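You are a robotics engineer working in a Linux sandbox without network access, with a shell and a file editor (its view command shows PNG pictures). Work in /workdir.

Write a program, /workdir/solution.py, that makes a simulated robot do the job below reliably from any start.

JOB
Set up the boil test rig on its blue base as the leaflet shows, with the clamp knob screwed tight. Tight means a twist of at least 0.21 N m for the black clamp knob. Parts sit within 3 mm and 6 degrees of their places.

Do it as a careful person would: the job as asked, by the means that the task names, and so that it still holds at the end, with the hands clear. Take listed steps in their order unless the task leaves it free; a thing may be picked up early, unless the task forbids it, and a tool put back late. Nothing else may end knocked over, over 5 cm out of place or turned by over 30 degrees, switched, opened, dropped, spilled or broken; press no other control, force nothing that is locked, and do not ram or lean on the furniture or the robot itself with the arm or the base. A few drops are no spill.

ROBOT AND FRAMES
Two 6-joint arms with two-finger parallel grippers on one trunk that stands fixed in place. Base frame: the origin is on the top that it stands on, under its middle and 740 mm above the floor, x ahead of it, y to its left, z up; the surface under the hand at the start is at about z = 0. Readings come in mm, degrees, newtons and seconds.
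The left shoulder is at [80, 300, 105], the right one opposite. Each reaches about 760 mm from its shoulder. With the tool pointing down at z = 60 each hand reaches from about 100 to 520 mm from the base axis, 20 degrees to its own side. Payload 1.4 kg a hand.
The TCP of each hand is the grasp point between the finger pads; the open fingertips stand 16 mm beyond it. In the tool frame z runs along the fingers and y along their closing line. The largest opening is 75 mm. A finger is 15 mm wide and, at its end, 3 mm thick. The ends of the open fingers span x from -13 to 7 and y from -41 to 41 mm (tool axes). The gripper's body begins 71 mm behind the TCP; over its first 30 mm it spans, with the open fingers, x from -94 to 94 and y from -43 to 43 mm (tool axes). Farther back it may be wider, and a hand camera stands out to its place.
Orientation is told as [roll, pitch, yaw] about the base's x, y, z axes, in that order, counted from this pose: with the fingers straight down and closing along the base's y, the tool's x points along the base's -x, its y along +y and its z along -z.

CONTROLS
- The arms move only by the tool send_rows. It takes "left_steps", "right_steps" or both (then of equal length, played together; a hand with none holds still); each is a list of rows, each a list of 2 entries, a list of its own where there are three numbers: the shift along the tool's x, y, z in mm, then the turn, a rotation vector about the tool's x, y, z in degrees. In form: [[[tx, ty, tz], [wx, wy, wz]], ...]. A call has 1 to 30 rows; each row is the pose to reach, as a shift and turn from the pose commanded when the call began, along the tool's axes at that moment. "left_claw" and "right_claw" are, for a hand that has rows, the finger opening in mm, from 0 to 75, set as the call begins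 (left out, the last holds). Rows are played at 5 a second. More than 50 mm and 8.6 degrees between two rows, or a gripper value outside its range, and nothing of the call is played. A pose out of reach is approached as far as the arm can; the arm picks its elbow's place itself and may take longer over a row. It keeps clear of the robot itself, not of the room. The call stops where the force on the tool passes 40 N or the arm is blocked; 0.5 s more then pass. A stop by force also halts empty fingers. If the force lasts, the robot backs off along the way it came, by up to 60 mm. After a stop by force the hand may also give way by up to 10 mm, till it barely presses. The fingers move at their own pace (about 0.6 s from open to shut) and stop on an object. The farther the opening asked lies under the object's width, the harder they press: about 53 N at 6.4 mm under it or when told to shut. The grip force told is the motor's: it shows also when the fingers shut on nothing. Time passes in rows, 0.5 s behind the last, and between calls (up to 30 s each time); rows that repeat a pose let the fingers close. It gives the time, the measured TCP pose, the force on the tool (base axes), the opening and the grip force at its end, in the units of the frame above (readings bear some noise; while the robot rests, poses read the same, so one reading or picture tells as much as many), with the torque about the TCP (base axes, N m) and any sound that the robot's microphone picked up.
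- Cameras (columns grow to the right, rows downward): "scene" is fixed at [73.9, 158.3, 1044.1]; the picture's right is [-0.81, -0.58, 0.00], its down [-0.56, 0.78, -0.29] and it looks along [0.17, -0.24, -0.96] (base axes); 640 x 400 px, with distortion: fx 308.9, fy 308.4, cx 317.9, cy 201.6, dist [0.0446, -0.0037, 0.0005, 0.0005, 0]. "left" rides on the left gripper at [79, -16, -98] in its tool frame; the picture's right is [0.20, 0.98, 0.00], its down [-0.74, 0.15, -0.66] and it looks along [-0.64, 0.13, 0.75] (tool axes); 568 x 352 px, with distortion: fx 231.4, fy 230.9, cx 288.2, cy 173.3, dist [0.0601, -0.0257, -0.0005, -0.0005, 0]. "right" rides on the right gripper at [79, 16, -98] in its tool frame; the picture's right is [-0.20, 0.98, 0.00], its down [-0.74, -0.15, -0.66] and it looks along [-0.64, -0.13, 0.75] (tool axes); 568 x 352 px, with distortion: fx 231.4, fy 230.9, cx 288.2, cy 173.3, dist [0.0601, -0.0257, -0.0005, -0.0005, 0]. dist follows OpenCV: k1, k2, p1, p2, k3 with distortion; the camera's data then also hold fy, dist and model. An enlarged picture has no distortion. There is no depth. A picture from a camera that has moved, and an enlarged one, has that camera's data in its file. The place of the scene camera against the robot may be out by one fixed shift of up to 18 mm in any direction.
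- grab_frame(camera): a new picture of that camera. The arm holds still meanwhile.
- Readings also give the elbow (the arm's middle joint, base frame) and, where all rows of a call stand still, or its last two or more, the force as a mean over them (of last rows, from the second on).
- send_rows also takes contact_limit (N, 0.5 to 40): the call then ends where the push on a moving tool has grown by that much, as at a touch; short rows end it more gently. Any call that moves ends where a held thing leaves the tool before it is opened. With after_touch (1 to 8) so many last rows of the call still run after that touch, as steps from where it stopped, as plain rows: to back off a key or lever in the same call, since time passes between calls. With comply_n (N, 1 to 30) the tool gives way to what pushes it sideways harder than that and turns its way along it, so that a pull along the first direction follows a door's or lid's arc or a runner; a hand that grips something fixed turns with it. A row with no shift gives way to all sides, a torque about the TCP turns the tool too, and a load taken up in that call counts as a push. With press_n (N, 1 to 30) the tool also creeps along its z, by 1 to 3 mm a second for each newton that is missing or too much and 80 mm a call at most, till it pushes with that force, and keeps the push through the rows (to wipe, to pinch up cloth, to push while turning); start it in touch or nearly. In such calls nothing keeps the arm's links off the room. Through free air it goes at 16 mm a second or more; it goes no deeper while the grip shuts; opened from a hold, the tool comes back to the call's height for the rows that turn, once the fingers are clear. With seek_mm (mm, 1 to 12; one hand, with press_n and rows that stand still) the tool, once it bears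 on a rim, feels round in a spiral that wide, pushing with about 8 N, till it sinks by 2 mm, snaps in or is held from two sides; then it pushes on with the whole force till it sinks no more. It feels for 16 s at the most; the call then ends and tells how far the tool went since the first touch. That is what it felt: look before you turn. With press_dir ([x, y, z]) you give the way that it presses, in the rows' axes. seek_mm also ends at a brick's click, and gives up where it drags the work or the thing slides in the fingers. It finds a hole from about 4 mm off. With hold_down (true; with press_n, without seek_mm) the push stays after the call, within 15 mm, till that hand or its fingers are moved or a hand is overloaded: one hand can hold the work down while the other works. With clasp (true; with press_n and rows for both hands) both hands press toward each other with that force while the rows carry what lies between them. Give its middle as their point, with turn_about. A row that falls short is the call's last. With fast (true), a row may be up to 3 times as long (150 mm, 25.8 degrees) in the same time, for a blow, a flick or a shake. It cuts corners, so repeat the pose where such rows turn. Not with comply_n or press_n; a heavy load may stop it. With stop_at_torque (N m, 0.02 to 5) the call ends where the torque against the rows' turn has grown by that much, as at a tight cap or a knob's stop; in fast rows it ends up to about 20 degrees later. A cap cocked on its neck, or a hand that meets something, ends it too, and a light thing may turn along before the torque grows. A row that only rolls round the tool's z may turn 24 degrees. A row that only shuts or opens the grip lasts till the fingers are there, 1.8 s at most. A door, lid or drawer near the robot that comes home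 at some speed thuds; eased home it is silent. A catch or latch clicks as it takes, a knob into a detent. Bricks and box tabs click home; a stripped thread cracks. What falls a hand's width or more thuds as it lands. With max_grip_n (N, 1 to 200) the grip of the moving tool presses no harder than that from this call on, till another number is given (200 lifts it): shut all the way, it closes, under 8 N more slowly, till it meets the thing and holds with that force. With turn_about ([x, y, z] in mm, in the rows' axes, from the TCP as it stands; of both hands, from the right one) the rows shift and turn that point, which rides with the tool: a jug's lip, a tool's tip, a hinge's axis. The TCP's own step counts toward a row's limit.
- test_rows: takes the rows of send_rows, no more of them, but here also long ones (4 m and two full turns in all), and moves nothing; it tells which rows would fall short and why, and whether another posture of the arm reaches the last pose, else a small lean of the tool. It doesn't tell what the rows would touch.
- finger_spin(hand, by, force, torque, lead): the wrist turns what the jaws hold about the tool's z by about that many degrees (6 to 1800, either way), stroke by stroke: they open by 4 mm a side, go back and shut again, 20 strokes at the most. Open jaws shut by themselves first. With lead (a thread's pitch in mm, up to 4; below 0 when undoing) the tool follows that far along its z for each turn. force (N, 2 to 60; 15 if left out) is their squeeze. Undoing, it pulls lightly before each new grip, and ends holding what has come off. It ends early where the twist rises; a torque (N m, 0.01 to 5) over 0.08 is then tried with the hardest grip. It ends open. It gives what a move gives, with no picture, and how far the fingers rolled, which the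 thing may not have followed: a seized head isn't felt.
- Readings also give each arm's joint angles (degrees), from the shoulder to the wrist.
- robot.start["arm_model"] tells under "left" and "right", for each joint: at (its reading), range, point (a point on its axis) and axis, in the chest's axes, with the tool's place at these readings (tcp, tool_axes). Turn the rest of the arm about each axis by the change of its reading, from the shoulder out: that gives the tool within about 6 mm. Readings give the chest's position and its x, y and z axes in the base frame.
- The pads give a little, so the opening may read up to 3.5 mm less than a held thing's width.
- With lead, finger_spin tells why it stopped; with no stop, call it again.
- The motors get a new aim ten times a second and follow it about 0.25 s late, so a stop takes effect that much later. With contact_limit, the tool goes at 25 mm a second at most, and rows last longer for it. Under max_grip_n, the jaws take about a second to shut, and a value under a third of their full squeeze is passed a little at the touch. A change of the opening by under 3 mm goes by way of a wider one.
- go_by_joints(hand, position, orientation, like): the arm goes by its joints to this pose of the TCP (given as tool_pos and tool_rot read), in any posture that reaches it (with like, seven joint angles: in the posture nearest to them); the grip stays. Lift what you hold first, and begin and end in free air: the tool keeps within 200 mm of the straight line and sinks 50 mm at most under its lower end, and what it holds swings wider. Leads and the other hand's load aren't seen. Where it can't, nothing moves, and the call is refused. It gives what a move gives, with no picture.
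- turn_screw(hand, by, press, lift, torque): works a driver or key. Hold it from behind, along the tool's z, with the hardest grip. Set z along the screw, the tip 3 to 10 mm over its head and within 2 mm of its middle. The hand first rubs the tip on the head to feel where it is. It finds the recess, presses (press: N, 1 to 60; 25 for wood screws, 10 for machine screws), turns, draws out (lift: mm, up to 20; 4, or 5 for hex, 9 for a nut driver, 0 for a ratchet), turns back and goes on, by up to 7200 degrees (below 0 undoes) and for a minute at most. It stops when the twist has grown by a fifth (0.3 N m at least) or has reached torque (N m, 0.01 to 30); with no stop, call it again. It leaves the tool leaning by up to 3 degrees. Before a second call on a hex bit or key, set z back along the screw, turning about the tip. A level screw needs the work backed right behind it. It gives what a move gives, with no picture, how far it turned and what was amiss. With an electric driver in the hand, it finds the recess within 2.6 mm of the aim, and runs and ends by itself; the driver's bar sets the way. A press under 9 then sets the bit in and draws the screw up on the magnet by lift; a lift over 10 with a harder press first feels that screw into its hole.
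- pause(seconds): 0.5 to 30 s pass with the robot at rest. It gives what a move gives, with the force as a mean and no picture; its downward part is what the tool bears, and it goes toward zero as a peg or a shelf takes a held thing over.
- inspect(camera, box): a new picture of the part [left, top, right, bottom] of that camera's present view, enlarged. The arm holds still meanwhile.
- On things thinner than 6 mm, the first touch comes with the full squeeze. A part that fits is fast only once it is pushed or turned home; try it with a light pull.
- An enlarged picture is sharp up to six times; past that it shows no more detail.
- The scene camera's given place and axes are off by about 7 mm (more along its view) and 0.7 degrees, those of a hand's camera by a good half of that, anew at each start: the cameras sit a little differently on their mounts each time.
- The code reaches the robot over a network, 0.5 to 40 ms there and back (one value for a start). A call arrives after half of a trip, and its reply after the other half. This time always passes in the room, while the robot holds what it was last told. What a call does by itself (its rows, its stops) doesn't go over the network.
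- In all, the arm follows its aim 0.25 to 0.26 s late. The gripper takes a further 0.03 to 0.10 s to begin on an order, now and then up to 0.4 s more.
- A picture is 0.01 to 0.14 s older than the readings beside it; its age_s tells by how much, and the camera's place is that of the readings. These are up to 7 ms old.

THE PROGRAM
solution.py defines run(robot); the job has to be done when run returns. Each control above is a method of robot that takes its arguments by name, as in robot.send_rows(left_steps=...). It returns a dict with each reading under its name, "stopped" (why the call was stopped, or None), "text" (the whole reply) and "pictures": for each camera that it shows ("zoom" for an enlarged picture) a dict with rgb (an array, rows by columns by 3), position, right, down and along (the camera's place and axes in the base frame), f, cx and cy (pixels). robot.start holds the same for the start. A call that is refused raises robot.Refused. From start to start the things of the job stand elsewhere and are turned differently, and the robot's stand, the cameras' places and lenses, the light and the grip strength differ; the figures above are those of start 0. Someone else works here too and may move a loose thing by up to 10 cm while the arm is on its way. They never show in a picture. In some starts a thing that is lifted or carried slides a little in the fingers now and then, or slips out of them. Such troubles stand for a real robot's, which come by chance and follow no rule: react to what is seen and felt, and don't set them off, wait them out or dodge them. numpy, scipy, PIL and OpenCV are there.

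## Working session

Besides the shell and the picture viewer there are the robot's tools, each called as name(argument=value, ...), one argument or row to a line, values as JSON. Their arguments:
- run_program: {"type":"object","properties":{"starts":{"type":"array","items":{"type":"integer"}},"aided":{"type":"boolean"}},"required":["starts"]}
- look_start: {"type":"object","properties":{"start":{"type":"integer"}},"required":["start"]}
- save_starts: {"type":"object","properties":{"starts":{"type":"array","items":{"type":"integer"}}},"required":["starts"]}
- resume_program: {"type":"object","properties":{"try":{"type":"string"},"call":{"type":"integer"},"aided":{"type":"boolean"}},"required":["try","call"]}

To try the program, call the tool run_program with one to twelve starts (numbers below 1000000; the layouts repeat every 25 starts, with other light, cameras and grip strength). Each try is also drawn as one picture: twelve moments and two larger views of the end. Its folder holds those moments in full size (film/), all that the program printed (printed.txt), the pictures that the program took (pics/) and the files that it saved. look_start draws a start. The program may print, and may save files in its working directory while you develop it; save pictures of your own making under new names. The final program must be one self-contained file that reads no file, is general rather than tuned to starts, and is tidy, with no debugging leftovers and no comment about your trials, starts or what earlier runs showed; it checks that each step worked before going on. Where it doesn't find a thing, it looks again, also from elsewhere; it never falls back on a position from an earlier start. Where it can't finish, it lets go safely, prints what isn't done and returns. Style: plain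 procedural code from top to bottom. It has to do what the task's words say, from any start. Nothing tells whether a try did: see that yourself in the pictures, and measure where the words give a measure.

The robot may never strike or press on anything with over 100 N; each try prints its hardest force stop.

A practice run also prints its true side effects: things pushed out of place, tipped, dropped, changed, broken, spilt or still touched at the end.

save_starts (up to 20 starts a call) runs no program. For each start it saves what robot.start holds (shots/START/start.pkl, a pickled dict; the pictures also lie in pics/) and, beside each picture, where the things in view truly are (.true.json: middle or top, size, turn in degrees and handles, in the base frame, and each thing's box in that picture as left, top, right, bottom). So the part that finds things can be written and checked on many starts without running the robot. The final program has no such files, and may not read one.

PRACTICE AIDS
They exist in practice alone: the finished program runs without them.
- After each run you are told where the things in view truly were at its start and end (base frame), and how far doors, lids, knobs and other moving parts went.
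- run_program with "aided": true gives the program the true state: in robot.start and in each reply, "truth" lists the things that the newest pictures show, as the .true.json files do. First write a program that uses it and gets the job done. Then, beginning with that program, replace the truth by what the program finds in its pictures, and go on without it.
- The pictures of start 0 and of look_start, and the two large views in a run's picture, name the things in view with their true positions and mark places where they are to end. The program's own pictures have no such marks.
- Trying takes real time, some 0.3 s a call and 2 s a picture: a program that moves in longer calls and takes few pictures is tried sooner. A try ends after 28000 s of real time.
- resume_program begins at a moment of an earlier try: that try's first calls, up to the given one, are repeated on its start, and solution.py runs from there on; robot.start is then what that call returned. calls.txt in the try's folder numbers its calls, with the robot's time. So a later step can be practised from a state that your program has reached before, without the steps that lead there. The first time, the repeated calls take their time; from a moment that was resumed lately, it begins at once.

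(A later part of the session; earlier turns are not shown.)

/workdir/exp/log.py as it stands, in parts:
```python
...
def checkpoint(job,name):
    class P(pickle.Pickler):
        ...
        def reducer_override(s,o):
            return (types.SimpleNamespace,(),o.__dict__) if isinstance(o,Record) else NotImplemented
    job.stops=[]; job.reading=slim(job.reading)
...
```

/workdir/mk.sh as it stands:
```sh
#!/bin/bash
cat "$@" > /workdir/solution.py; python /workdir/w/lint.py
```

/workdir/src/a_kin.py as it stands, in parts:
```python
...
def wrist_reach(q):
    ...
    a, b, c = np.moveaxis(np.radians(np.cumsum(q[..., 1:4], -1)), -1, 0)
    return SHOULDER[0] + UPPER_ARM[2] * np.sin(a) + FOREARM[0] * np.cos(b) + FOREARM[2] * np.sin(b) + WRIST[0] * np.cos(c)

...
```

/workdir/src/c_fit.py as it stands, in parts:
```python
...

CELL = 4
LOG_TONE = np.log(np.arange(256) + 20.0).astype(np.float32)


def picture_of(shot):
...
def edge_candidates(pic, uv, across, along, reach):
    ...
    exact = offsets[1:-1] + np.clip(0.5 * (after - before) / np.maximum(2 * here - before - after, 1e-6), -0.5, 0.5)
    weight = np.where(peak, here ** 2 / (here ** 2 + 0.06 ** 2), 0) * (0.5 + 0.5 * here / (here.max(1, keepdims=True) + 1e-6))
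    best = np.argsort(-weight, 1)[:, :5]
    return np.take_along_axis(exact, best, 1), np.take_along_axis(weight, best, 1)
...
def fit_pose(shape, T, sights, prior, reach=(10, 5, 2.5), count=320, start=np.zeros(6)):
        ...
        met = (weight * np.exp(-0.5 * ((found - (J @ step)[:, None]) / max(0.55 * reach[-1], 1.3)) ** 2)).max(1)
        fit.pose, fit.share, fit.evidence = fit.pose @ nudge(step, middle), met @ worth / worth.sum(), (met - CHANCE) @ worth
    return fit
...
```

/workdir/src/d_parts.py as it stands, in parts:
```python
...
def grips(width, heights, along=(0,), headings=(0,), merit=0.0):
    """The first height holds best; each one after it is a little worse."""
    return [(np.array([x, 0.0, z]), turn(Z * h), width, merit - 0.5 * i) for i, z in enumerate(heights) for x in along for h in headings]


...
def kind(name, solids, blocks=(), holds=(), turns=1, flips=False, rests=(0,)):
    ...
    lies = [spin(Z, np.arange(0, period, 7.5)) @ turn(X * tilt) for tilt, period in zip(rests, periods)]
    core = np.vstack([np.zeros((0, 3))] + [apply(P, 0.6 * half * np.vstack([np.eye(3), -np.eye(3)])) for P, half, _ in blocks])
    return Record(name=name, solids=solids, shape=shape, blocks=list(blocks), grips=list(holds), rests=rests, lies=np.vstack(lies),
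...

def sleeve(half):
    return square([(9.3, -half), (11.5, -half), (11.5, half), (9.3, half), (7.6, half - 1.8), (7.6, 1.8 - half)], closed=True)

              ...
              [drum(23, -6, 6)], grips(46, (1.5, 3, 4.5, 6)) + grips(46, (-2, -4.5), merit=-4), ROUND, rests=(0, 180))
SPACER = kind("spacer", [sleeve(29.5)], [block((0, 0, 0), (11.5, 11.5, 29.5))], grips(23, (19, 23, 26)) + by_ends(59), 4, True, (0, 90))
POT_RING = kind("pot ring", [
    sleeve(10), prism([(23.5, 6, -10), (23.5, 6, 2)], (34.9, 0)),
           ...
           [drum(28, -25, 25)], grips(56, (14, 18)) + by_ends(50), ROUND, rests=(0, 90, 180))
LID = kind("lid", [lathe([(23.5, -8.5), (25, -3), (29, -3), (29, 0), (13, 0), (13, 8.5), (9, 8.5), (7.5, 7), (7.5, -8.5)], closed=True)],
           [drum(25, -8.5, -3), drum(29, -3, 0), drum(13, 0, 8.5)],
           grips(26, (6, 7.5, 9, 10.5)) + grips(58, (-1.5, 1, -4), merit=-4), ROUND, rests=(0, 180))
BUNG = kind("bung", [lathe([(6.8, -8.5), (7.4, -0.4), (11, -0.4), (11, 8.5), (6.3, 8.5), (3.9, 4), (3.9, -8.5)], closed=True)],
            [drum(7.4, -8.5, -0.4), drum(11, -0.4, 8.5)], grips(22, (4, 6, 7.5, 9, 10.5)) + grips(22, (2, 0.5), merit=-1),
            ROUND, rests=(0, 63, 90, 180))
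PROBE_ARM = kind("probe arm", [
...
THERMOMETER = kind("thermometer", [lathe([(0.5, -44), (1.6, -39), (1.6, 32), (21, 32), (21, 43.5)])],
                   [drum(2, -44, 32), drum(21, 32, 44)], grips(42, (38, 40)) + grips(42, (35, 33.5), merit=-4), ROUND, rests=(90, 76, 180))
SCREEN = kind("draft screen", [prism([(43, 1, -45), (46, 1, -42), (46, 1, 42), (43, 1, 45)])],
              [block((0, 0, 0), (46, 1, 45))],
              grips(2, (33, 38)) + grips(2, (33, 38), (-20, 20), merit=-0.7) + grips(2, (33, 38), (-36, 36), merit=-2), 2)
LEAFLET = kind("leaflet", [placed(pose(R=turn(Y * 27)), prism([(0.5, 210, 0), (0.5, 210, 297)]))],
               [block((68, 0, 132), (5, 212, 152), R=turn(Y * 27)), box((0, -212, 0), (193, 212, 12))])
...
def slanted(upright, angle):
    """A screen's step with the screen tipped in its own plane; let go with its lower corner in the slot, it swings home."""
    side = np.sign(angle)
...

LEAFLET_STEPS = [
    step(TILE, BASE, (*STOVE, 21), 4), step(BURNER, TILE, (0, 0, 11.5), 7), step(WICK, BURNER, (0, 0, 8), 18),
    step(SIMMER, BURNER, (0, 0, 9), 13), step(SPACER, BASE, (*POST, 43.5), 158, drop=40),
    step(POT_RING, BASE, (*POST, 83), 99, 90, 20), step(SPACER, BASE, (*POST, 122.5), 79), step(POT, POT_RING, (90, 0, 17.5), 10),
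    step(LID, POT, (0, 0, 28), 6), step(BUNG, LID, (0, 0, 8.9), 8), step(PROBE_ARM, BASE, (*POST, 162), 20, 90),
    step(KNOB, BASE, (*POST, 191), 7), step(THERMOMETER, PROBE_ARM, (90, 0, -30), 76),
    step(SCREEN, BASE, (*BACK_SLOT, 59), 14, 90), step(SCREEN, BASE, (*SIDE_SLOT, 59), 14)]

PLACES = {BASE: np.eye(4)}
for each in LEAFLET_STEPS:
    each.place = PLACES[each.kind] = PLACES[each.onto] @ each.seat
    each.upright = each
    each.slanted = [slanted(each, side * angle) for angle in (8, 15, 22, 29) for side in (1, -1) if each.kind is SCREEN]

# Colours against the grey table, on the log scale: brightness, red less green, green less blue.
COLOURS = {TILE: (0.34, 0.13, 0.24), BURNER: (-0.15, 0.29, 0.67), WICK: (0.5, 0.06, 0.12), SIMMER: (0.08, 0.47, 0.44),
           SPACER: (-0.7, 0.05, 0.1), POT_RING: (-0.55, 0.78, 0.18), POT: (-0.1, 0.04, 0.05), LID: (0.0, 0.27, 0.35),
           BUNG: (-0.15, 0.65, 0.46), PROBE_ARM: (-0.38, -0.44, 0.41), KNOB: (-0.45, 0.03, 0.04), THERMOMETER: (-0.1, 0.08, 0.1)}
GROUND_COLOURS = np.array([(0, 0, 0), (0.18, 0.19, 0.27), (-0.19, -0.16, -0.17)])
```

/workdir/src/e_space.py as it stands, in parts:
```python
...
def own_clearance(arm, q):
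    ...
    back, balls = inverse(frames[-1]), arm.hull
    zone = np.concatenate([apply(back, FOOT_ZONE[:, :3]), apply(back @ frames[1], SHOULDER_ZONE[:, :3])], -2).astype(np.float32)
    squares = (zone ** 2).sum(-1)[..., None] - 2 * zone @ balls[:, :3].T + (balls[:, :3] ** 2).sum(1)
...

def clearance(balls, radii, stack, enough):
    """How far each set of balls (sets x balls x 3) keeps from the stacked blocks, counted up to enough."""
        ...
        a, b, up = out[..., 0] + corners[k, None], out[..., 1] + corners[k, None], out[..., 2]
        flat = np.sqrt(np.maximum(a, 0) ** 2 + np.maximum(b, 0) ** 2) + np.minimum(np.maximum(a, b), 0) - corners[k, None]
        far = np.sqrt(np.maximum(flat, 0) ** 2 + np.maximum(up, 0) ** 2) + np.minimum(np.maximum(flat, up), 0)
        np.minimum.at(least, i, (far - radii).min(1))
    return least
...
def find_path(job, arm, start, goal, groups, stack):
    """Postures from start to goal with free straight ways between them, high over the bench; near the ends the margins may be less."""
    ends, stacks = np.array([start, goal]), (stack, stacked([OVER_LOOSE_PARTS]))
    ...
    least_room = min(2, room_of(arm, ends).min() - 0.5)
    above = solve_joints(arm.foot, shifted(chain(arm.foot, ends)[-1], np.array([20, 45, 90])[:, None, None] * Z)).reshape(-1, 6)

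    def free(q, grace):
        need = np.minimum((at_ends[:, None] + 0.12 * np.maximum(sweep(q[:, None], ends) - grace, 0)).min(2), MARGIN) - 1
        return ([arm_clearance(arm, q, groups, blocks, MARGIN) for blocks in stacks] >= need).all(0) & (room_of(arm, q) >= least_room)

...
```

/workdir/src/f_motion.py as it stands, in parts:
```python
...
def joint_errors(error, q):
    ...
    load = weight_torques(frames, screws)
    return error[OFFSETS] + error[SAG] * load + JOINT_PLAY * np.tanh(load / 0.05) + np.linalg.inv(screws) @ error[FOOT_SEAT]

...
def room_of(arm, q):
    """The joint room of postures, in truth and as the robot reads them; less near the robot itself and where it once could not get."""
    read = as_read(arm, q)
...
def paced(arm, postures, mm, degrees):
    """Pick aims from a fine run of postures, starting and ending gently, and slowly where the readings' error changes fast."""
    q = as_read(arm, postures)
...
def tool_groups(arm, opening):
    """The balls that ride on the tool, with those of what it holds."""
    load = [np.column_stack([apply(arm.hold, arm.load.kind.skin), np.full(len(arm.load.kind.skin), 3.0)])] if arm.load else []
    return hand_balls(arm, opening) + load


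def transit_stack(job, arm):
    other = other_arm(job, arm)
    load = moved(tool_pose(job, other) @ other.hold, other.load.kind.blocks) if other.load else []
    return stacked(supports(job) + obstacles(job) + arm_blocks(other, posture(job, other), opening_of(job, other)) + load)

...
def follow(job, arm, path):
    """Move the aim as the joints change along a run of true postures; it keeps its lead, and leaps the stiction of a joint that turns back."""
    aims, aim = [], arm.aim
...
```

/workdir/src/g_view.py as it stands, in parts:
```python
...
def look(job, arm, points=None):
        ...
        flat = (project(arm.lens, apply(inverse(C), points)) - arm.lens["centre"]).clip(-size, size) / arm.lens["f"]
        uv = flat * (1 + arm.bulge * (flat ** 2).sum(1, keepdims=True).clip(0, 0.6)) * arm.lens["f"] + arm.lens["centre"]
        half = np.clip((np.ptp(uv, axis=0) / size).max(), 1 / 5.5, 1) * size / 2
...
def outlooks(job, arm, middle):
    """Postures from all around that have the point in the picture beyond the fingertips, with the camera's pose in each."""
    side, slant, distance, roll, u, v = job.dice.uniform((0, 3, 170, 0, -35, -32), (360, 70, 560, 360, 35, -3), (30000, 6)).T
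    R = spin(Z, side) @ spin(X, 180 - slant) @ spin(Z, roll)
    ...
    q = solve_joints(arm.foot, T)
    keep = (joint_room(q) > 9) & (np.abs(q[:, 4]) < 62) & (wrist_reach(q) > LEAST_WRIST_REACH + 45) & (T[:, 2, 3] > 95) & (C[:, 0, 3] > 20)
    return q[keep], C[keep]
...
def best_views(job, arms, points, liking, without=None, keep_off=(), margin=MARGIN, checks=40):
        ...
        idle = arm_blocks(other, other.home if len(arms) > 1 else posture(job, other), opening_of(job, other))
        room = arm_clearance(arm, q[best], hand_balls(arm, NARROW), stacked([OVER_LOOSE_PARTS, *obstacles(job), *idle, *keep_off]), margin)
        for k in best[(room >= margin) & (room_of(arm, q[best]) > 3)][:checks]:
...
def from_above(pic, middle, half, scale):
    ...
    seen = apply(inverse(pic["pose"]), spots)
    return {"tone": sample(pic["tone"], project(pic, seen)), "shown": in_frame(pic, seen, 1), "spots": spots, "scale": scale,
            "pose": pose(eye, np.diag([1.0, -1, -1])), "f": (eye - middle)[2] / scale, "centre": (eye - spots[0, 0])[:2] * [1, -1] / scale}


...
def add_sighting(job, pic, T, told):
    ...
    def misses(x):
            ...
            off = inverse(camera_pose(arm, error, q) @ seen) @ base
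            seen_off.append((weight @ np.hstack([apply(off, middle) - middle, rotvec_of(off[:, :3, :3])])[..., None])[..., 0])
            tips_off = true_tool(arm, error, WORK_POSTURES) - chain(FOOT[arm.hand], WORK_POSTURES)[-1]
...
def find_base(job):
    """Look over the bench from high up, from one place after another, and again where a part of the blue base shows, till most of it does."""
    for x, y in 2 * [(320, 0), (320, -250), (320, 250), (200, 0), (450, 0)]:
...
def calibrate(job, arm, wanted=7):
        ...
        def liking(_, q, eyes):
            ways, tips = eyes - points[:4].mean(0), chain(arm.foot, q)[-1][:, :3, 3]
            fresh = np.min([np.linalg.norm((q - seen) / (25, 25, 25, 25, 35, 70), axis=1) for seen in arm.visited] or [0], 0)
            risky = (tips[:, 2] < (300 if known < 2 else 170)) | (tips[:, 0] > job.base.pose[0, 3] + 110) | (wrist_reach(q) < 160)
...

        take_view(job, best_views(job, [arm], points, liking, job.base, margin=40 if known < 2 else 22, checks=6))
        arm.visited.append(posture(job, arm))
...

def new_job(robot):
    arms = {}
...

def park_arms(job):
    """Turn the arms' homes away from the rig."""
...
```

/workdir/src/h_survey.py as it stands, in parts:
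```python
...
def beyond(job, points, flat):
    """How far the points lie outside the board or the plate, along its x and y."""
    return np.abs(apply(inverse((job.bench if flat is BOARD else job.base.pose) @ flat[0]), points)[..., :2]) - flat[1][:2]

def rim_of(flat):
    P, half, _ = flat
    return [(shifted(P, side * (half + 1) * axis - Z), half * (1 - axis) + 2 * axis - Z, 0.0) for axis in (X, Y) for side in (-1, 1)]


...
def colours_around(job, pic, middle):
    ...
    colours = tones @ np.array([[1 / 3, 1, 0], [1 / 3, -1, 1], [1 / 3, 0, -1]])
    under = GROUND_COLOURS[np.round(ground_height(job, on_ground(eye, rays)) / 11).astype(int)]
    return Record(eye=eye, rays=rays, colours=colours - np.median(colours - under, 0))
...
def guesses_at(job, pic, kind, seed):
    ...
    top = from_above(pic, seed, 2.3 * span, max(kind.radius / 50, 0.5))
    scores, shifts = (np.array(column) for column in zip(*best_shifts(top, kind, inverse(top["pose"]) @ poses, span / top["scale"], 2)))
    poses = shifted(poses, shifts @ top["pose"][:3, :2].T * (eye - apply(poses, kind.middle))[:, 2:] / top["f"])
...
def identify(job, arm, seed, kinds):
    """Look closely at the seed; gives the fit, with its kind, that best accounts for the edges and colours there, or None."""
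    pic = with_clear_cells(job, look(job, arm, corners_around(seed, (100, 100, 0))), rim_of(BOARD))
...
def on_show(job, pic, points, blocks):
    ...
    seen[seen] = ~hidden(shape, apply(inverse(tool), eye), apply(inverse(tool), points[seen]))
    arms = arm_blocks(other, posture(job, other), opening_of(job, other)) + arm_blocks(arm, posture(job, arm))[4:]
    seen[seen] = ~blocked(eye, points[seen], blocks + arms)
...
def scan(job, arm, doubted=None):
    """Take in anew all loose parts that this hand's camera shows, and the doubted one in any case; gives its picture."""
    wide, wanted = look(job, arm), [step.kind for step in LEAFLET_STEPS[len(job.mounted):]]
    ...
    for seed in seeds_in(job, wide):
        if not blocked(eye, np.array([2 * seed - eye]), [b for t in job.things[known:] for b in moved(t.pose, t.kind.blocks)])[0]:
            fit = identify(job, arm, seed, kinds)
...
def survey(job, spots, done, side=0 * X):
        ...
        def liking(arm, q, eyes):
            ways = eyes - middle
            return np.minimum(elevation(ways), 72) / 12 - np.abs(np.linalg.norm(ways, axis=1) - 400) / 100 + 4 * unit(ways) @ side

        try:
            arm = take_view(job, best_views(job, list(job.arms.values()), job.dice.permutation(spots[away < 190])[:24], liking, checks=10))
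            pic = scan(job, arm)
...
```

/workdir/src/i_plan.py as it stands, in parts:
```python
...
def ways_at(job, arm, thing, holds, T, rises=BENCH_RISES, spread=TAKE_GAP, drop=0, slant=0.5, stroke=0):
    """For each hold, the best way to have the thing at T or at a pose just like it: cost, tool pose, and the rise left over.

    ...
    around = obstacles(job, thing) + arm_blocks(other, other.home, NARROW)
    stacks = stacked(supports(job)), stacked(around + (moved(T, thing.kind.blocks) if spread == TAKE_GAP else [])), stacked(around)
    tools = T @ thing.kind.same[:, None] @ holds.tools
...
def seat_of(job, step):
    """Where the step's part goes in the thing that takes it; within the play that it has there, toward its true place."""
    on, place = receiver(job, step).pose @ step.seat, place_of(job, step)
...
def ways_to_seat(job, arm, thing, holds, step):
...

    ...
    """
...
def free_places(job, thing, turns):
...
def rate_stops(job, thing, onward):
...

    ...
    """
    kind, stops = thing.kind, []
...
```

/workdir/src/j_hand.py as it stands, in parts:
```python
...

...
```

```bash
cd /workdir; cat > w/tidy1.py <<'E'
exec(open('/workdir/w/ed.py').read())
sub('a','''    return SHOULDER[0] + UPPER_ARM[2] * np.sin(a) + FOREARM[0] * np.cos(b) + FOREARM[2] * np.sin(b) + WRIST[0] * np.cos(c)''',
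'''    elbow = SHOULDER[0] + UPPER_ARM[2] * np.sin(a)
    return elbow + FOREARM[0] * np.cos(b) + FOREARM[2] * np.sin(b) + WRIST[0] * np.cos(c)''')
sub('c','''    weight = np.where(peak, here ** 2 / (here ** 2 + 0.06 ** 2), 0) * (0.5 + 0.5 * here / (here.max(1, keepdims=True) + 1e-6))''',
'''    weight = np.where(peak, here ** 2 / (here ** 2 + 0.06 ** 2), 0)
    weight = weight * (0.5 + 0.5 * here / (here.max(1, keepdims=True) + 1e-6))''')
sub('c','''        fit.pose, fit.share, fit.evidence = fit.pose @ nudge(step, middle), met @ worth / worth.sum(), (met - CHANCE) @ worth''',
'''        fit.pose = fit.pose @ nudge(step, middle)
        fit.share, fit.evidence = met @ worth / worth.sum(), (met - CHANCE) @ worth''')
sub('c','''    return fit


CHANCE = 0.42
POINTS_PER_CLUE = 6.0
''','''    return fit
''')
sub('c','''CELL = 4
''','''CELL = 4
CHANCE = 0.42
POINTS_PER_CLUE = 6.0
''')
sub('d','''    return [(np.array([x, 0.0, z]), turn(Z * h), width, merit - 0.5 * i) for i, z''','''    return [(np.array([x, 0.0, z]), turn(Z * h), width, merit - 0.5 * i)
            for i, z''')
cut('d','''    core = np.vstack([np.zeros((0, 3))]''','''def sleeve''','''    star = np.vstack([np.eye(3), -np.eye(3)])
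    core = np.vstack([np.zeros((0, 3))] + [apply(P, 0.6 * half * star) for P, half, _ in blocks])
    return Record(name=name, solids=solids, shape=shape, blocks=list(blocks), grips=list(holds), rests=rests,
                  lies=np.vstack(lies), same=np.concatenate([same, same @ pose(R=turn(Y * 180))]) if flips else same,
                  middle=shape["middle"], radius=shape["radius"], foot=Z * shape["V"][:, 2].min(),
                  skin=skin_of(shape, 7.0), core=core, outlines={}, holds={})


''')
sub('d','''    return square([(9.3, -half), (11.5, -half), (11.5, half), (9.3, half), (7.6, half - 1.8), (7.6, 1.8 - half)], closed=True)''',
'''    profile = [(9.3, -half), (11.5, -half), (11.5, half), (9.3, half), (7.6, half - 1.8), (7.6, 1.8 - half)]
    return square(profile, closed=True)''')
sub('d','''SPACER = kind("spacer", [sleeve(29.5)], [block((0, 0, 0), (11.5, 11.5, 29.5))], grips''','''SPACER = kind("spacer", [sleeve(29.5)], [block((0, 0, 0), (11.5, 11.5, 29.5))],
              grips''')
sub('d','''LID = kind("lid", [lathe([(23.5, -8.5), (25, -3), (29, -3), (29, 0), (13, 0), (13, 8.5), (9, 8.5), (7.5, 7), (7.5, -8.5)], closed=True)],''',
'''LID = kind("lid", [lathe([(23.5, -8.5), (25, -3), (29, -3), (29, 0), (13, 0), (13, 8.5),
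                          (9, 8.5), (7.5, 7), (7.5, -8.5)], closed=True)],''')
sub('d','''            [drum(7.4, -8.5, -0.4), drum(11, -0.4, 8.5)], grips(22, (4, 6, 7.5, 9, 10.5)) + grips(22, (2, 0.5), merit=-1),
            ROUND, rests''','''            [drum(7.4, -8.5, -0.4), drum(11, -0.4, 8.5)],
            grips(22, (4, 6, 7.5, 9, 10.5)) + grips(22, (2, 0.5), merit=-1), ROUND, rests''')
sub('d','''[drum(2, -44, 32), drum(21, 32, 44)], grips''','''[drum(2, -44, 32), drum(21, 32, 44)],
                   grips''')
sub('d','''[block((0, 0, 0), (46, 1, 45))],
              grips(2, (33, 38)) + grips(2, (33, 38), (-20, 20), merit=-0.7) + grips''','''[block((0, 0, 0), (46, 1, 45))],
              grips(2, (33, 38)) + grips(2, (33, 38), (-20, 20), merit=-0.7)
              + grips''')
sub('d','''    """A screen's step with the screen tipped in its own plane; let go with its lower corner in the slot, it swings home."""''',
'''    """A screen's step with the screen tipped in its plane; let go with a corner in the slot, it swings home."""''')
cut('d','''LEAFLET_STEPS = [''','''PLACES =''','''LEAFLET_STEPS = [
    step(TILE, BASE, (*STOVE, 21), 4),
    step(BURNER, TILE, (0, 0, 11.5), 7),
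    step(WICK, BURNER, (0, 0, 8), 18),
    step(SIMMER, BURNER, (0, 0, 9), 13),
    step(SPACER, BASE, (*POST, 43.5), 158, drop=40),
    step(POT_RING, BASE, (*POST, 83), 99, yaw=90, drop=20),
    step(SPACER, BASE, (*POST, 122.5), 79),
    step(POT, POT_RING, (90, 0, 17.5), 10),
    step(LID, POT, (0, 0, 28), 6),
    step(BUNG, LID, (0, 0, 8.9), 8),
    step(PROBE_ARM, BASE, (*POST, 162), 20, yaw=90),
    step(KNOB, BASE, (*POST, 191), 7),
    step(THERMOMETER, PROBE_ARM, (90, 0, -30), 76),
    step(SCREEN, BASE, (*BACK_SLOT, 59), 14, yaw=90),
    step(SCREEN, BASE, (*SIDE_SLOT, 59), 14)]

''')
cut('d','''COLOURS = {''','''GROUND_COLOURS''','''COLOURS = {TILE: (0.34, 0.13, 0.24), BURNER: (-0.15, 0.29, 0.67), WICK: (0.5, 0.06, 0.12), SIMMER: (0.08, 0.47, 0.44),
           SPACER: (-0.7, 0.05, 0.1), POT_RING: (-0.55, 0.78, 0.18), POT: (-0.1, 0.04, 0.05), LID: (0.0, 0.27, 0.35),
           BUNG: (-0.15, 0.65, 0.46), PROBE_ARM: (-0.38, -0.44, 0.41), KNOB: (-0.45, 0.03, 0.04),
           THERMOMETER: (-0.1, 0.08, 0.1)}
''')
sub('e','''    zone = np.concatenate([apply(back, FOOT_ZONE[:, :3]), apply(back @ frames[1], SHOULDER_ZONE[:, :3])], -2).astype(np.float32)''',
'''    feet, shoulder = apply(back, FOOT_ZONE[:, :3]), apply(back @ frames[1], SHOULDER_ZONE[:, :3])
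    zone = np.concatenate([feet, shoulder], -2).astype(np.float32)''')
sub('e','''        flat = np.sqrt(np.maximum(a, 0) ** 2 + np.maximum(b, 0) ** 2) + np.minimum(np.maximum(a, b), 0) - corners[k, None]
        far = np.sqrt(np.maximum(flat, 0) ** 2 + np.maximum(up, 0) ** 2) + np.minimum(np.maximum(flat, up), 0)
''','''        far = from_corner(from_corner(a, b) - corners[k, None], up)
''')
sub('e','''def clearance(''','''def from_corner(a, b):
    """The distance from a square corner of what lies a and b outside its two sides; inside, it is below zero."""
    return np.sqrt(np.maximum(a, 0) ** 2 + np.maximum(b, 0) ** 2) + np.minimum(np.maximum(a, b), 0)


def clearance(''')
sub('e','''    """Postures from start to goal with free straight ways between them, high over the bench; near the ends the margins may be less."""''',
'''    """Postures from start to goal, high over the bench, with free ways between; margins shrink near the ends."""''')
sub('e','''    above = solve_joints(arm.foot, shifted(chain(arm.foot, ends)[-1], np.array([20, 45, 90])[:, None, None] * Z)).reshape(-1, 6)''',
'''    raised = shifted(chain(arm.foot, ends)[-1], np.array([20, 45, 90])[:, None, None] * Z)
    above = solve_joints(arm.foot, raised).reshape(-1, 6)''')
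sub('e','''        return ([arm_clearance(arm, q, groups, blocks, MARGIN) for blocks in stacks] >= need).all(0) & (room_of(arm, q) >= least_room)''',
'''        kept = [arm_clearance(arm, q, groups, blocks, MARGIN) for blocks in stacks]
        return (kept >= need).all(0) & (room_of(arm, q) >= least_room)''')
sub('f','''    return error[OFFSETS] + error[SAG] * load + JOINT_PLAY * np.tanh(load / 0.05) + np.linalg.inv(screws) @ error[FOOT_SEAT]''',
'''    in_joints = error[OFFSETS] + error[SAG] * load + JOINT_PLAY * np.tanh(load / 0.05)
    return in_joints + np.linalg.inv(screws) @ error[FOOT_SEAT]''')
sub('f','''    """The joint room of postures, in truth and as the robot reads them; less near the robot itself and where it once could not get."""''',
'''    """The joint room of postures, true and as read; less near the robot itself and where the arm fell short."""''')
sub('f','''    """Pick aims from a fine run of postures, starting and ending gently, and slowly where the readings' error changes fast."""''',
'''    """Pick aims from a fine run of postures: gently at its ends, slowly where the readings' error changes fast."""''')
sub('f','''    load = [np.column_stack([apply(arm.hold, arm.load.kind.skin), np.full(len(arm.load.kind.skin), 3.0)])] if arm.load else []
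''','''    load = [np.insert(apply(arm.hold, arm.load.kind.skin), 3, 3.0, axis=1)] if arm.load else []
''')
sub('f','''    return stacked(supports(job) + obstacles(job) + arm_blocks(other, posture(job, other), opening_of(job, other)) + load)''',
'''    return stacked(supports(job) + obstacles(job) + present_blocks(job, other) + load)''')
sub('f','''def transit_stack(''','''def present_blocks(job, arm):
    return arm_blocks(arm, posture(job, arm), opening_of(job, arm))


def transit_stack(''')
sub('h','''    arms = arm_blocks(other, posture(job, other), opening_of(job, other)) + arm_blocks''','''    arms = present_blocks(job, other) + arm_blocks''')
sub('f','''    """Move the aim as the joints change along a run of true postures; it keeps its lead, and leaps the stiction of a joint that turns back."""''',
'''    """Move the aim as the joints change along a run of true postures.

    It keeps its lead over the arm, and leaps the stiction of a joint that turns back.
    """''')
sub('g','''        uv = flat * (1 + arm.bulge * (flat ** 2).sum(1, keepdims=True).clip(0, 0.6)) * arm.lens["f"] + arm.lens["centre"]''',
'''        stretch = 1 + arm.bulge * (flat ** 2).sum(1, keepdims=True).clip(0, 0.6)
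        uv = flat * stretch * arm.lens["f"] + arm.lens["centre"]''')
sub('g','''    """Postures from all around that have the point in the picture beyond the fingertips, with the camera's pose in each."""
    side, slant, distance, roll, u, v = job.dice.uniform((0, 3, 170, 0, -35, -32), (360, 70, 560, 360, 35, -3), (30000, 6)).T''',
'''    """Postures from all around that show the point beyond the fingertips, with the camera's pose in each."""
    least, most = (0, 3, 170, 0, -35, -32), (360, 70, 560, 360, 35, -3)
    side, slant, distance, roll, u, v = job.dice.uniform(least, most, (30000, 6)).T''')
sub('g','''    keep = (joint_room(q) > 9) & (np.abs(q[:, 4]) < 62) & (wrist_reach(q) > LEAST_WRIST_REACH + 45) & (T[:, 2, 3] > 95) & (C[:, 0, 3] > 20)''',
'''    easy = (joint_room(q) > 9) & (np.abs(q[:, 4]) < 62) & (wrist_reach(q) > LEAST_WRIST_REACH + 45)
    keep = easy & (T[:, 2, 3] > 95) & (C[:, 0, 3] > 20)''')
sub('g','''        room = arm_clearance(arm, q[best], hand_balls(arm, NARROW), stacked([OVER_LOOSE_PARTS, *obstacles(job), *idle, *keep_off]), margin)''',
'''        stack = stacked([OVER_LOOSE_PARTS, *obstacles(job), *idle, *keep_off])
        room = arm_clearance(arm, q[best], hand_balls(arm, NARROW), stack, margin)''')
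sub('g','''"spots": spots, "scale": scale,
            "pose": pose(eye, np.diag([1.0, -1, -1])), "f": (eye - middle)[2] / scale, "centre"''','''"spots": spots,
            "scale": scale, "pose": pose(eye, np.diag([1.0, -1, -1])), "f": (eye - middle)[2] / scale,
            "centre"''')
sub('g','''            seen_off.append((weight @ np.hstack([apply(off, middle) - middle, rotvec_of(off[:, :3, :3])])[..., None])[..., 0])''',
'''            nudges = np.hstack([apply(off, middle) - middle, rotvec_of(off[:, :3, :3])])
            seen_off.append((weight @ nudges[..., None])[..., 0])''')
sub('g','''    """Look over the bench from high up, from one place after another, and again where a part of the blue base shows, till most of it does."""''',
'''    """Look over the bench from high up, from one place after another, till most of the blue base shows."""''')
cut('g','''            fresh = np.min([np.linalg.norm((q - seen)''','''        take_view(job, best_views(job, [arm], points, liking, job.base''','''            unlike = [np.linalg.norm((q - seen) / (25, 25, 25, 25, 35, 70), axis=1) for seen in arm.visited]
            fresh, off_range = np.minimum(np.min(unlike or [0], 0), 3), np.abs(np.linalg.norm(ways, axis=1) - 330)
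            low, far = tips[:, 2] < (300 if known < 2 else 170), tips[:, 0] > job.base.pose[0, 3] + 110
            return fresh * 0.6 - off_range / 250 - (elevation(ways) < 32) * 3 - (low | far | (wrist_reach(q) < 160)) * 9

''')
cut('g','''def new_job(robot):''','''def park_arms''','''def new_arm(robot, hand, side):
    shot, aim = robot.start["pictures"][hand], joint_reading(hand, robot.start)
    axes = Rotation.from_matrix(np.column_stack([shot["right"], shot["down"], shot["along"]])).as_matrix()
    arm = Record(hand=hand, foot=FOOT[hand], home=np.array([side * 5.0, -36, 12, 66, 0, 0]),
                 given_mount=inverse(chain(FOOT[hand], aim)[-1]) @ pose(shot["position"], axes),
                 lens={key: picture_of(shot)[key] for key in ("f", "centre", "size")}, bulge=shot["dist"][0],
                 error=USUAL_ERROR.copy(), sightings=[], visited=[], rig=None,
                 aim=aim, way=np.zeros(6), slack=np.zeros(6), meant=None, barred=[],
                 load=None, hold=None, grip_width=0.0, held_width=0.0, tries_left=0)
    fingers, palm = hand_balls(arm, WIDEST)
    arm.hull = np.vstack([fingers[::3], palm[:-9], palm[-1] - [0, 0, 0, 6]]).astype(np.float32)
    return arm


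def new_job(robot):
    return Record(robot=robot, reading=robot.start, at_rest=True, stopped=None, dice=np.random.default_rng(0),
                  arms={hand: new_arm(robot, hand, side) for hand, side in zip(HANDS, (1, -1))},
                  things=[], base=None, bench=None, leaflet=None, wide_views=[], mounted=[], tight=False,
                  last_place=None, stops=[], direct=True, setbacks=0, leeway=1.0, watched_from=np.zeros(3))


''')
sub('h','''    return np.abs(apply(inverse((job.bench if flat is BOARD else job.base.pose) @ flat[0]), points)[..., :2]) - flat[1][:2]''',
'''    frame = (job.bench if flat is BOARD else job.base.pose) @ flat[0]
    return np.abs(apply(inverse(frame), points)[..., :2]) - flat[1][:2]''')
sub('h','''2 * axis - Z, 0.0) for axis in''','''2 * axis - Z, 0.0)
            for axis in''')
sub('h','''    scores, shifts = (np.array(column) for column in zip(*best_shifts(top, kind, inverse(top["pose"]) @ poses, span / top["scale"], 2)))''',
'''    found = best_shifts(top, kind, inverse(top["pose"]) @ poses, span / top["scale"], 2)
    scores, shifts = (np.array(column) for column in zip(*found))''')
sub('h','''    """Look closely at the seed; gives the fit, with its kind, that best accounts for the edges and colours there, or None."""''',
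'''    """Look closely at the seed; gives the fit and kind that best account for its edges and colours, or None."""''')
sub('h','''    """Take in anew all loose parts that this hand's camera shows, and the doubted one in any case; gives its picture."""''',
'''    """Take in anew all loose parts that this hand's camera shows, and the doubted one; gives the picture."""''')
sub('h','''        if not blocked(eye, np.array([2 * seed - eye]), [b for t in job.things[known:] for b in moved(t.pose, t.kind.blocks)])[0]:''',
'''        named = [b for thing in job.things[known:] for b in moved(thing.pose, thing.kind.blocks)]
        if not blocked(eye, np.array([2 * seed - eye]), named)[0]:''')
sub('h','''            return np.minimum(elevation(ways), 72) / 12 - np.abs(np.linalg.norm(ways, axis=1) - 400) / 100 + 4 * unit(ways) @ side''',
'''            off_range = np.abs(np.linalg.norm(ways, axis=1) - 400)
            return np.minimum(elevation(ways), 72) / 12 - off_range / 100 + 4 * unit(ways) @ side''')
sub('h','''            arm = take_view(job, best_views(job, list(job.arms.values()), job.dice.permutation(spots[away < 190])[:24], liking, checks=10))''',
'''            points = job.dice.permutation(spots[away < 190])[:24]
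            arm = take_view(job, best_views(job, list(job.arms.values()), points, liking, checks=10))''')
sub('i','''    """For each hold, the best way to have the thing at T or at a pose just like it: cost, tool pose, and the rise left over.''',
'''    """For each hold, the best way to have the thing at T or a pose just like it: cost, tool pose, rise left over.''')
sub('i','''    stacks = stacked(supports(job)), stacked(around + (moved(T, thing.kind.blocks) if spread == TAKE_GAP else [])), stacked(around)''',
'''    itself = moved(T, thing.kind.blocks) if spread == TAKE_GAP else []
    stacks = stacked(supports(job)), stacked(around + itself), stacked(around)''')
sub('i','''    """Where the step's part goes in the thing that takes it; within the play that it has there, toward its true place."""''',
'''    """Where the step's part goes in the thing that takes it; within its play there, toward its true place."""''')
sub('i','''    A hold far to the side of what goes in is of no use here, and one that hides the thermometer's tip from the camera is poor.''',
'''    A hold far to the side of what goes in is of no use here, and one that hides the thermometer's tip is poor.''')
sub('i','''    liking = clearance(spots[:, None], [0.0], stack, kind.radius + 45) - np.abs(spots[:, 0] - 270) / 5 - np.abs(spots[:, 1]) / 8''',
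'''    room = clearance(spots[:, None], [0.0], stack, kind.radius + 45)
    liking = room - np.abs(spots[:, 0] - 270) / 5 - np.abs(spots[:, 1]) / 8''')
sub('i','''    It may be let go tilted, to tip into its rest: a little if it can lie on its side, steeply if it is flat and lies wrong.''',
'''    It may be let go tilted, to tip into its rest: a little if it can lie on its side, steeply if it is flat and lies
    wrong. A tip is an angle and a rise.''')
sub('i','''    kind, stops = thing.kind, []
    tips = [(12, 0)] if kind not in FLAT else [(40, 0), (58, 0), (58, 18), (66, 36), (66, 56)] if thing.pose[2, 2] < 0.5 else []''',
'''    kind, stops, tips = thing.kind, [], [(12, 0)]
    if kind in FLAT:
        tips = [(40, 0), (58, 0), (58, 18), (66, 36), (66, 56)] if thing.pose[2, 2] < 0.5 else []''')
sub('i','''        cost = min((ways_at(job, arm, thing, holds_of(arm, kind), T, slant=0.1).costs + holds_of(arm, kind).costs + costs).min()
                   for arm, costs in onward.items())''','''        cost = np.inf
        for arm, costs in onward.items():
            holds = holds_of(arm, kind)
            cost = min(cost, (ways_at(job, arm, thing, holds, T, slant=0.1).costs + holds.costs + costs).min())''')
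sub('i','''        options.append((arm, taking.tools[able], onward[arm][able],
                        Record(tools=holds.tools[able], widths=holds.widths[able], costs=(holds.costs + taking.costs)[able])))''',
'''        usable = Record(tools=holds.tools[able], widths=holds.widths[able], costs=(holds.costs + taking.costs)[able])
        options.append((arm, taking.tools[able], onward[arm][able], usable))''')
sub('j','''    return Record(shape=shape, pose=T, known=rows.T @ held_by(mm, degrees) @ rows + no_spin, share=0.0, in_view=0.0, evidence=0.0)''',
'''    known = rows.T @ held_by(mm, degrees) @ rows + no_spin
    return Record(shape=shape, pose=T, known=known, share=0.0, in_view=0.0, evidence=0.0)''')
sub('j','''    """Bring the track up to these sights, seeking its edges within about so many millimetres, from so many first guesses."""''',
'''    """Bring the track up to these sights, seeking its edges within so many millimetres, from so many guesses."""''')
sub('j','''    fit = max((fit_pose(track.shape, track.pose, sights, track.known, reach, count, start) for start in starts), key=merit)''',
'''    fits = [fit_pose(track.shape, track.pose, sights, track.known, reach, count, start) for start in starts]
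    fit = max(fits, key=merit)''')
sub('j','''    return new_track(arm.load.kind.shape, arm.hold, PINCH, looseness * np.array([1.5, 0.8, 1.5]), looseness * np.array([1.5, 4, 2]))''',
'''    mm, degrees = looseness * np.array([(1.5, 0.8, 1.5), (1.5, 4, 2)])
    return new_track(arm.load.kind.shape, arm.hold, PINCH, mm, degrees)''')
sub('j','''    """See how the hand holds its load; if that matches worse than before, it may have slid, and is sought more widely."""''',
'''    """See how the hand holds its load; if that matches worse than before, it may have slid and is sought widely."""''')
sub('j','''            track = new_track(thing.kind.shape, thing.pose, thing.pose[:3, 3], (0.6, 0.6, 1.5 if step.kind is KNOB else 0.5), (1.2, 1.2, 2))''',
'''            mm = 0.6, 0.6, 1.5 if step.kind is KNOB else 0.5
            track = new_track(thing.kind.shape, thing.pose, thing.pose[:3, 3], mm, (1.2, 1.2, 2))''')
sub('j','''    """Close pictures of the points from these hands, in trimmed frames; anew, the things that can sway are reviewed too."""''',
'''    """Close pictures of the points from these hands, in trimmed frames; anew, what can sway is reviewed too."""''')
sub('j','''        return 5 * np.minimum(across, 0.9) + 4 * anew - np.abs(elevation(ways) - 30) / 20 - np.abs(np.linalg.norm(ways, axis=1) - 250) / 100''',
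'''        off_range = np.abs(np.linalg.norm(ways, axis=1) - 250)
        return 5 * np.minimum(across, 0.9) + 4 * anew - np.abs(elevation(ways) - 30) / 20 - off_range / 100''')
sub('j','''    keep_off = [b for T in tools for b in arm_blocks(arm, solve_joints(arm.foot, T), opening_of(job, arm) + RELEASE_GAP)]''',
'''    opening = opening_of(job, arm) + RELEASE_GAP
    keep_off = [b for T in tools for b in arm_blocks(arm, solve_joints(arm.foot, T), opening)]''')
sub('j','''    """A track of the thing from close by; it is sought more widely where it matches poorly, and is also tried upside down."""''',
'''    """A track of the thing from close by; it is sought widely where it matches poorly, and also upside down."""''')
sub('j','''    tilt = 1.0 if abs(wrap(angle_between(T[:3, 2], Z), 90)) < 3 and len(leanings(job, middle, kind.radius)) == 1 else 5.0''',
'''    level = abs(wrap(angle_between(T[:3, 2], Z), 90)) < 3 and len(leanings(job, middle, kind.radius)) == 1
    tilt = 1.0 if level else 5.0''')
cut('j','''        turned_over = new_track(''','''    if track.share < max(0.52''','''        upside_down = track.pose @ nudge(np.r_[0, 0, 0, 180 * X], kind.middle)
        other = new_track(kind.shape, upside_down, middle, (3, 3, 2), (2, 2, 3))
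        refit(other, sights, 3, tries=5)
        track = other if other.evidence > 1.25 * track.evidence and other.share > track.share else track
''')
sub('j','''    """Come down on the thing, following it in the pictures, and lift it as far as planned; not if it lies otherwise than was thought."""''',
'''    """Come down on the thing, following it in the pictures, and lift it; tells False if it lies not as planned."""''')
sub('j','''        arm.load, arm.hold, arm.held_width, thing.held = thing, inverse(tool_pose(job, arm)) @ thing.pose, opening_of(job, arm), True
        arm.hold[1, 3] -= (arm.hold @ np.append(apply(tool_on_part, PINCH), 1))[1]
        arm.grip_width = plan.width
''','''        arm.load, arm.grip_width, arm.held_width, thing.held = thing, plan.width, opening_of(job, arm), True
        arm.hold = inverse(tool_pose(job, arm)) @ thing.pose
        arm.hold[1, 3] -= (arm.hold @ np.append(apply(tool_on_part, PINCH), 1))[1]
''')
sub('j','''    point = 90 * X if step.kind in (POT_RING, PROBE_ARM) else step.kind.foot if step.kind is SCREEN else step.kind.middle''',
'''    point = {POT_RING: 90 * X, PROBE_ARM: 90 * X, SCREEN: SCREEN.foot}.get(step.kind, step.kind.middle)''')
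sub('j','''    return max((height if step.kind is KNOB else abs(height)) / (3.2 if step.kind is PROBE_ARM else 2.2), tilt / 4.5, aside / 2.2)''',
'''    proud = height if step.kind is KNOB else abs(height)
    return max(proud / (3.2 if step.kind is PROBE_ARM else 2.2), tilt / 4.5, aside / 2.2)''')
sub('j','''        left = lower(job, arm, goal, rises + [drop] + [-1.5, -2.5, -3.5] * int(drop == 0), step.entry - 3, 5.0 + attempt)
        astray = norm((apply(tool_pose(job, arm) @ arm.hold, step.kind.foot) - apply(goal @ arm.hold, step.kind.foot))[:2]) > 5''',
'''        rises += [drop] if drop else [0, -1.5, -2.5, -3.5]
        left = lower(job, arm, goal, rises, step.entry - 3, 5.0 + attempt)
        foot = apply(arm.hold, step.kind.foot)
        astray = norm((apply(tool_pose(job, arm), foot) - apply(goal, foot))[:2]) > 5''')
cut('j','''    skin = job.dice.permutation(step.kind.skin)[:12]''','''    viewers = post_witness(job, arm, points, shifted''','''    skin, foot = job.dice.permutation(step.kind.skin)[:12], step.kind.foot
    points = np.vstack([apply(shifted(place, (min(top, step.entry) + 8) * Z), skin * (1, 1, 0.3) + 0.7 * foot),
                        apply(place, skin[:6] * (1, 1, 0) + (2 * step.kind.middle[2] - foot[2] + 4) * Z)])
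''')
sub('j','''    job.stops = job.stops or rate_stops(job, thing, {a: ways_to_seat(job, a, thing, holds_of(a, thing.kind), step).costs for a in job.arms.values()})''',
'''    if not job.stops:
        onward = {a: ways_to_seat(job, a, thing, holds_of(a, thing.kind), step).costs for a in job.arms.values()}
        job.stops = rate_stops(job, thing, onward)''')
sub('j','''            if costs.min() < best.cost:
                best = Record(arm=arm, tool=ways.tools[costs.argmin()], width=holds.widths[costs.argmin()], stroke=stroke, cost=costs.min())''',
'''            k = costs.argmin()
            if costs[k] < best.cost:
                best = Record(arm=arm, tool=ways.tools[k], width=holds.widths[k], stroke=stroke, cost=costs[k])''')
sub('j','''        angle, felt, before = goal, twist_felt(job, arm, axis), plan.drags.setdefault(round(goal / 15), [USUAL_DRAG] * 2)''',
'''        angle, felt = goal, twist_felt(job, arm, axis)
        before = plan.drags.setdefault(round(angle / 15), [USUAL_DRAG] * 2)''')
sub('j','''knob.pose[:3, 3]) for rise in (-8, 20) for a''','''knob.pose[:3, 3])
             for rise in (-8, 20) for a''')
sub('j','''    """Forget where the loose parts lay, and look over the bench till none is lacking; after setbacks, over all of it."""''',
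'''    """Forget where the loose parts lay, and look over the bench till none lacks; after setbacks, over all of it."""''')
sub('j','the knob did not come tight','the knob is not tight yet')
sub('j','''            except Trouble as trouble:
                job.setbacks += 1
                print(trouble)
''','''            except (Trouble, job.robot.Refused) as trouble:
                job.setbacks += 1
                print(trouble)
''')
open('/workdir/src/z_run.py','w').write('''

def run(robot):
    job = new_job(robot)
    try:
        get_ready(job)
        for step in LEAFLET_STEPS:
            mount(job, step)
    except Exception as trouble:
        print("Stopping:", trouble)
    withdraw(job)
    undone = [f"mount the {step.kind.name}" for step in LEAFLET_STEPS[len(job.mounted):]]
    undone += [] if job.tight else ["tighten the knob"]
    print("Not done: " + ", ".join(undone) if undone else "The rig is set up and its knob is tight.")
''')
E
python w/tidy1.py && python w/wrapper.py
```

```text
c37 AUTO
    points, ways, worth, share = edge_points(shape, inverse(T)[:3, 3], count,
                                             lambda points: in_frame(pic, apply(T, points)))
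c115 AUTO
            points, ways, worth, in_view = visible_edges(pic, shape, back @ fit.pose, count,
                                                         [(m, back @ To) for m, To in blockers])
d67 AUTO
    prism([(67 - back, 100 - back, z)
           for back, z in ((1.4, 4.3), (0.4, 4.7), (0, 5.7), (0, 12.5), (0.4, 13.5), (1.4, 13.9))]),
d81 AUTO
SIMMER = kind("simmer ring",
              [lathe([(21.5, -6), (23, -6), (23, 5), (22, 6), (13.1, 6), (13.1, 2), (21.5, 2)], closed=True)],
d97 AUTO
BUNG = kind("bung",
            [lathe([(6.8, -8.5), (7.4, -0.4), (11, -0.4), (11, 8.5), (6.3, 8.5), (3.9, 4), (3.9, -8.5)], closed=True)],
d124 AUTO
             box((405, -1500, 0), (900, 1500, 900)), box((-900, 605, 0), (900, 900, 900)),
             box((-900, -1500, 650), (900, 1500, 900))]
d137 AUTO
    tipped = shifted(turned(np.eye(4), Y * angle, (43 * side, 0, -45)),
                     -side * np.interp(abs(angle), (8, 29), (0.8, 6.1)) * X)
d138 AUTO
    return Record(**{**vars(upright), "seat": upright.seat @ tipped, "place": upright.place @ tipped,
                     "cost": 3 + abs(angle) / 3})
e10 AUTO
FINGER_SECTIONS = np.array([(16, -5, -0.45, 2.25), (-10.6, -29, 0.4, 7.1), (-27, -42, 1.2, 14), (-49, -85, 2.3, 23),
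                            (-64, -95, 2.5, 26)])
e30 AUTO
FOOT_ZONE = np.vstack([balls for y in (-300, 300)
                       for balls in (beads((68, y - 79, 38), (68, y + 79, 38), 35, 7), [(60, y, 107, 50)])])
e39 AUTO
    return mesh(finger, other, prism([(52, 48, -88), (52, 48, -56)], (-43, 0)),
                lathe([(30, -200), (30, -88)], (-44, 0), sides=8))
e116 AUTO
    return blocks + [b for thing in job.things if not thing.held and thing not in without
                     for b in moved(thing.pose, thing.kind.blocks)]
f54 AUTO
    room = np.min([joint_room(q), joint_room(read),
                   np.interp(own_clearance(arm, q), (-20, -4, 4, 26), (-9, 0, 1.3, 16))]
g136 AUTO
    fits = [fit_pose(BASE.shape, slid(pics[0], T, BASE.middle, shift), sights[:1], held_by(15, 4), (14, 8, 4, 2.5), 500)
            for shift in shifts]
g220 AUTO
        points = apply(job.base.pose,
                       [(x, y, 5) for x in (-75, 75) for y in (-108, 108)] + [(*POST, 100), (*POST, 180)])
g232 AUTO
        pics = [look(job, arm, points.mean(0) + (1.6 if known < 2 else 1.15) * (points - points.mean(0))),
                look(job, arm)]
g248 AUTO
    best = max((fit_pose(LEAFLET.shape, T, sights, level, (16, 8, 3), 120) for T in starts),
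               key=lambda fit: fit.evidence)
i20 AUTO
            fingers, palm = (clearance(apply(tools, balls[:, :3]), balls[:, 3], stacked(kind.blocks), 8)
                             for balls in hand_balls(arm, width + 4))
i38 AUTO
    under, around = (arm_clearance(arm, q, [fingers, palm + [0, 0, 0, 2]], stack, enough)
                     for stack, enough in zip(stacks, (3, 6)))
i122 AUTO
        places += list(poses[(np.ptp(ground_height(job, skins), axis=1) < 0.5)
                             & (clearance(skins, [0.0], stack, 20) > 14)])
i146 AUTO
            stops += [(cost + 1 + (angle + 2 * rise) / 24, S)
                      for S in shifted(settled(job, kind, tilted, T[:3, 3] + 1e5 * Z), rise * Z)]
j57 AUTO
    sights = [(pic, back @ C, [(shape, back @ T) for shape, T in blockers])
              for pic, C, blockers in sights_of(job, pics, arm.load)]
j301 AUTO
    from_place, from_best = (norm((apply(T, point) - apply(goal, point))[:2])
                             for goal in (place_of(job, step), seat_of(job, step)))
j315 AUTO
            points = np.vstack([box_around(step.kind, now, 8),
                                box_around(step.kind, shifted(now, -min(rise + 8, 30) * Z), 14)])
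```

```bash
cd /workdir; python w/wrapper.py write; ./mk.sh src/*.py; python w/lint.py x; awk 'length($0)>120' solution.py; wc solution.py
cat w/src_bak8/*.py > w/old_build.py
cat > w/v71.py <<'E'
# equivalence of two builds on replayed replies
import sys,glob,pickle,types,numpy as np,cv2,hashlib
def load(p):
    m=types.ModuleType('m'); exec(compile(open(p).read(),p,'exec'),m.__dict__); return m
class End(BaseException): pass
class Fake:
    class Refused(Exception): pass
    def __init__(s,L,call,start=None):
        s.L=[e for e in L if e['tag'] in('pic','play') and e['call']>call]; s.i=0; s.calls=[]; s.start=start; s.last=None
    def nxt(s,tag,adv=True):
        j=s.i
        while j<len(s.L) and s.L[j]['tag']!=tag: j+=1
        if j>=len(s.L) or len(s.calls)>s.limit: raise End
        if adv: s.i=j+1
        return s.L[j]
    def rd(s,e): s.last={**e['reading'],'text':''}; return s.last
    def send_rows(s,**k):
        s.calls.append(np.concatenate([np.ravel(v) for v in k.values()])); n=len(next(iter(k.values())))
        e=s.nxt('play',False)
        if n==30 and len(e['aims'])>30 and not getattr(s,'part',0)+30>=len(e['aims']): s.part=getattr(s,'part',0)+30; return s.rd(e)
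        s.part=0; return s.rd(s.nxt('play'))
    def pause(s,**k): s.calls.append(np.zeros(1)); return s.rd(s.L[s.i]) if s.i<len(s.L) and s.L[s.i]['tag']=='pic' else s.last
    def go_by_joints(s,**k): s.calls.append(np.ravel(k['position'])); return s.last
    def inspect(s,**k):
        s.calls.append(np.array(k['box'],float)); p=s.nxt('pic')['pic']
        return {'pictures':{'zoom':dict(rgb=cv2.imdecode(p['jpg'],1),f=p['f'],cx=p['centre'][0],cy=p['centre'][1])}}
def restore(m,robot,path):
    K={k.name:k for k in [m.BASE,m.LEAFLET]+[st.kind for st in m.LEAFLET_STEPS]}
    class U(pickle.Unpickler):
        def persistent_load(s,p): return robot if p=='robot' else [] if p=='none' else K[p]
        def find_class(s,mm,n): return m.Record if n=='SimpleNamespace' else super().find_class(mm,n)
    return U(open(path,'rb')).load()
ms=[load('/workdir/w/old_build.py'),load('/workdir/solution.py')]
d='/workdir/runs/039_start'+sys.argv[1]
L=[e for f in sorted(glob.glob(d+'/log_*.pkl')) for e in pickle.load(open(f,'rb'))]
for i in map(int,sys.argv[2:]):
    out=[]
    for m in ms:
        said=[]; m.print=lambda *a:said.append(str(a[-1]))
        try:
            if i<0:
                r=Fake(L,0,pickle.load(open('/workdir/shots/%d/start.pkl'%(int(sys.argv[1])%25),'rb'))); r.limit=110; job=m.new_job(r); m.get_ready(job)
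            else:
                ck=glob.glob(d+'/ck_%d_*.pkl'%i)[0]; r=Fake(L,int(ck[:-4].split('_')[-1])); r.limit=140; job=restore(m,r,ck); r.last=job.reading
                m.mount(job,m.LEAFLET_STEPS[i])
        except End: said.append('end')
        except m.Trouble as t: said.append(str(t))
        out.append(r.calls)
    same=[a.shape==b.shape and np.allclose(a,b,atol=1e-4) for a,b in zip(*out)]
    print(i,[len(o) for o in out],'SAME' if all(same) else 'differs at %d'%same.index(False),said[:3],flush=True)
E
cd w; (timeout 560 python v71.py 126 -1 0 5 11 13 > o1.txt 2>&1 &) ; timeout 560 python v71.py 132 2 4 8 10 12 > o2.txt 2>&1; sleep 20; cat o1.txt o2.txt
```

```text
unused: ['finger_beads', 'run', 'slanted']
  2402  15764 118964 solution.py
-1 [106, 106] SAME []
0 [62, 62] SAME []
2 [61, 61] SAME []
4 [76, 76] SAME []
8 [61, 61] SAME []
10 [63, 63] SAME []
12 [69, 69] SAME []
```

```bash
cd /workdir; cat w/o1.txt w/o2.txt; pgrep -af v71; cat src/*.py | cmp - solution.py && echo "solution = final build"; grep -n 'open(\|pickle\|import ' solution.py; ls runs | tail -2
```

```text
-1 [106, 106] SAME []
0 [62, 62] SAME []
5 [107, 107] SAME []
11 [142, 142] SAME ['end']
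13 [57, 57] SAME []
2 [61, 61] SAME []
4 [76, 76] SAME []
8 [61, 61] SAME []
10 [63, 63] SAME []
12 [69, 69] SAME []
solution = final build
1:import math
3:import cv2
4:import numpy as np
5:from scipy.sparse.csgraph import dijkstra
6:from scipy.spatial.transform import Rotation
1065:def in_the_open(lens, points):
1088:        shown = in_the_open(arm.lens, (points - C[:, None, :3, 3]) @ C[:, :3, :3]).mean(1)
039_start144
039_start147
```

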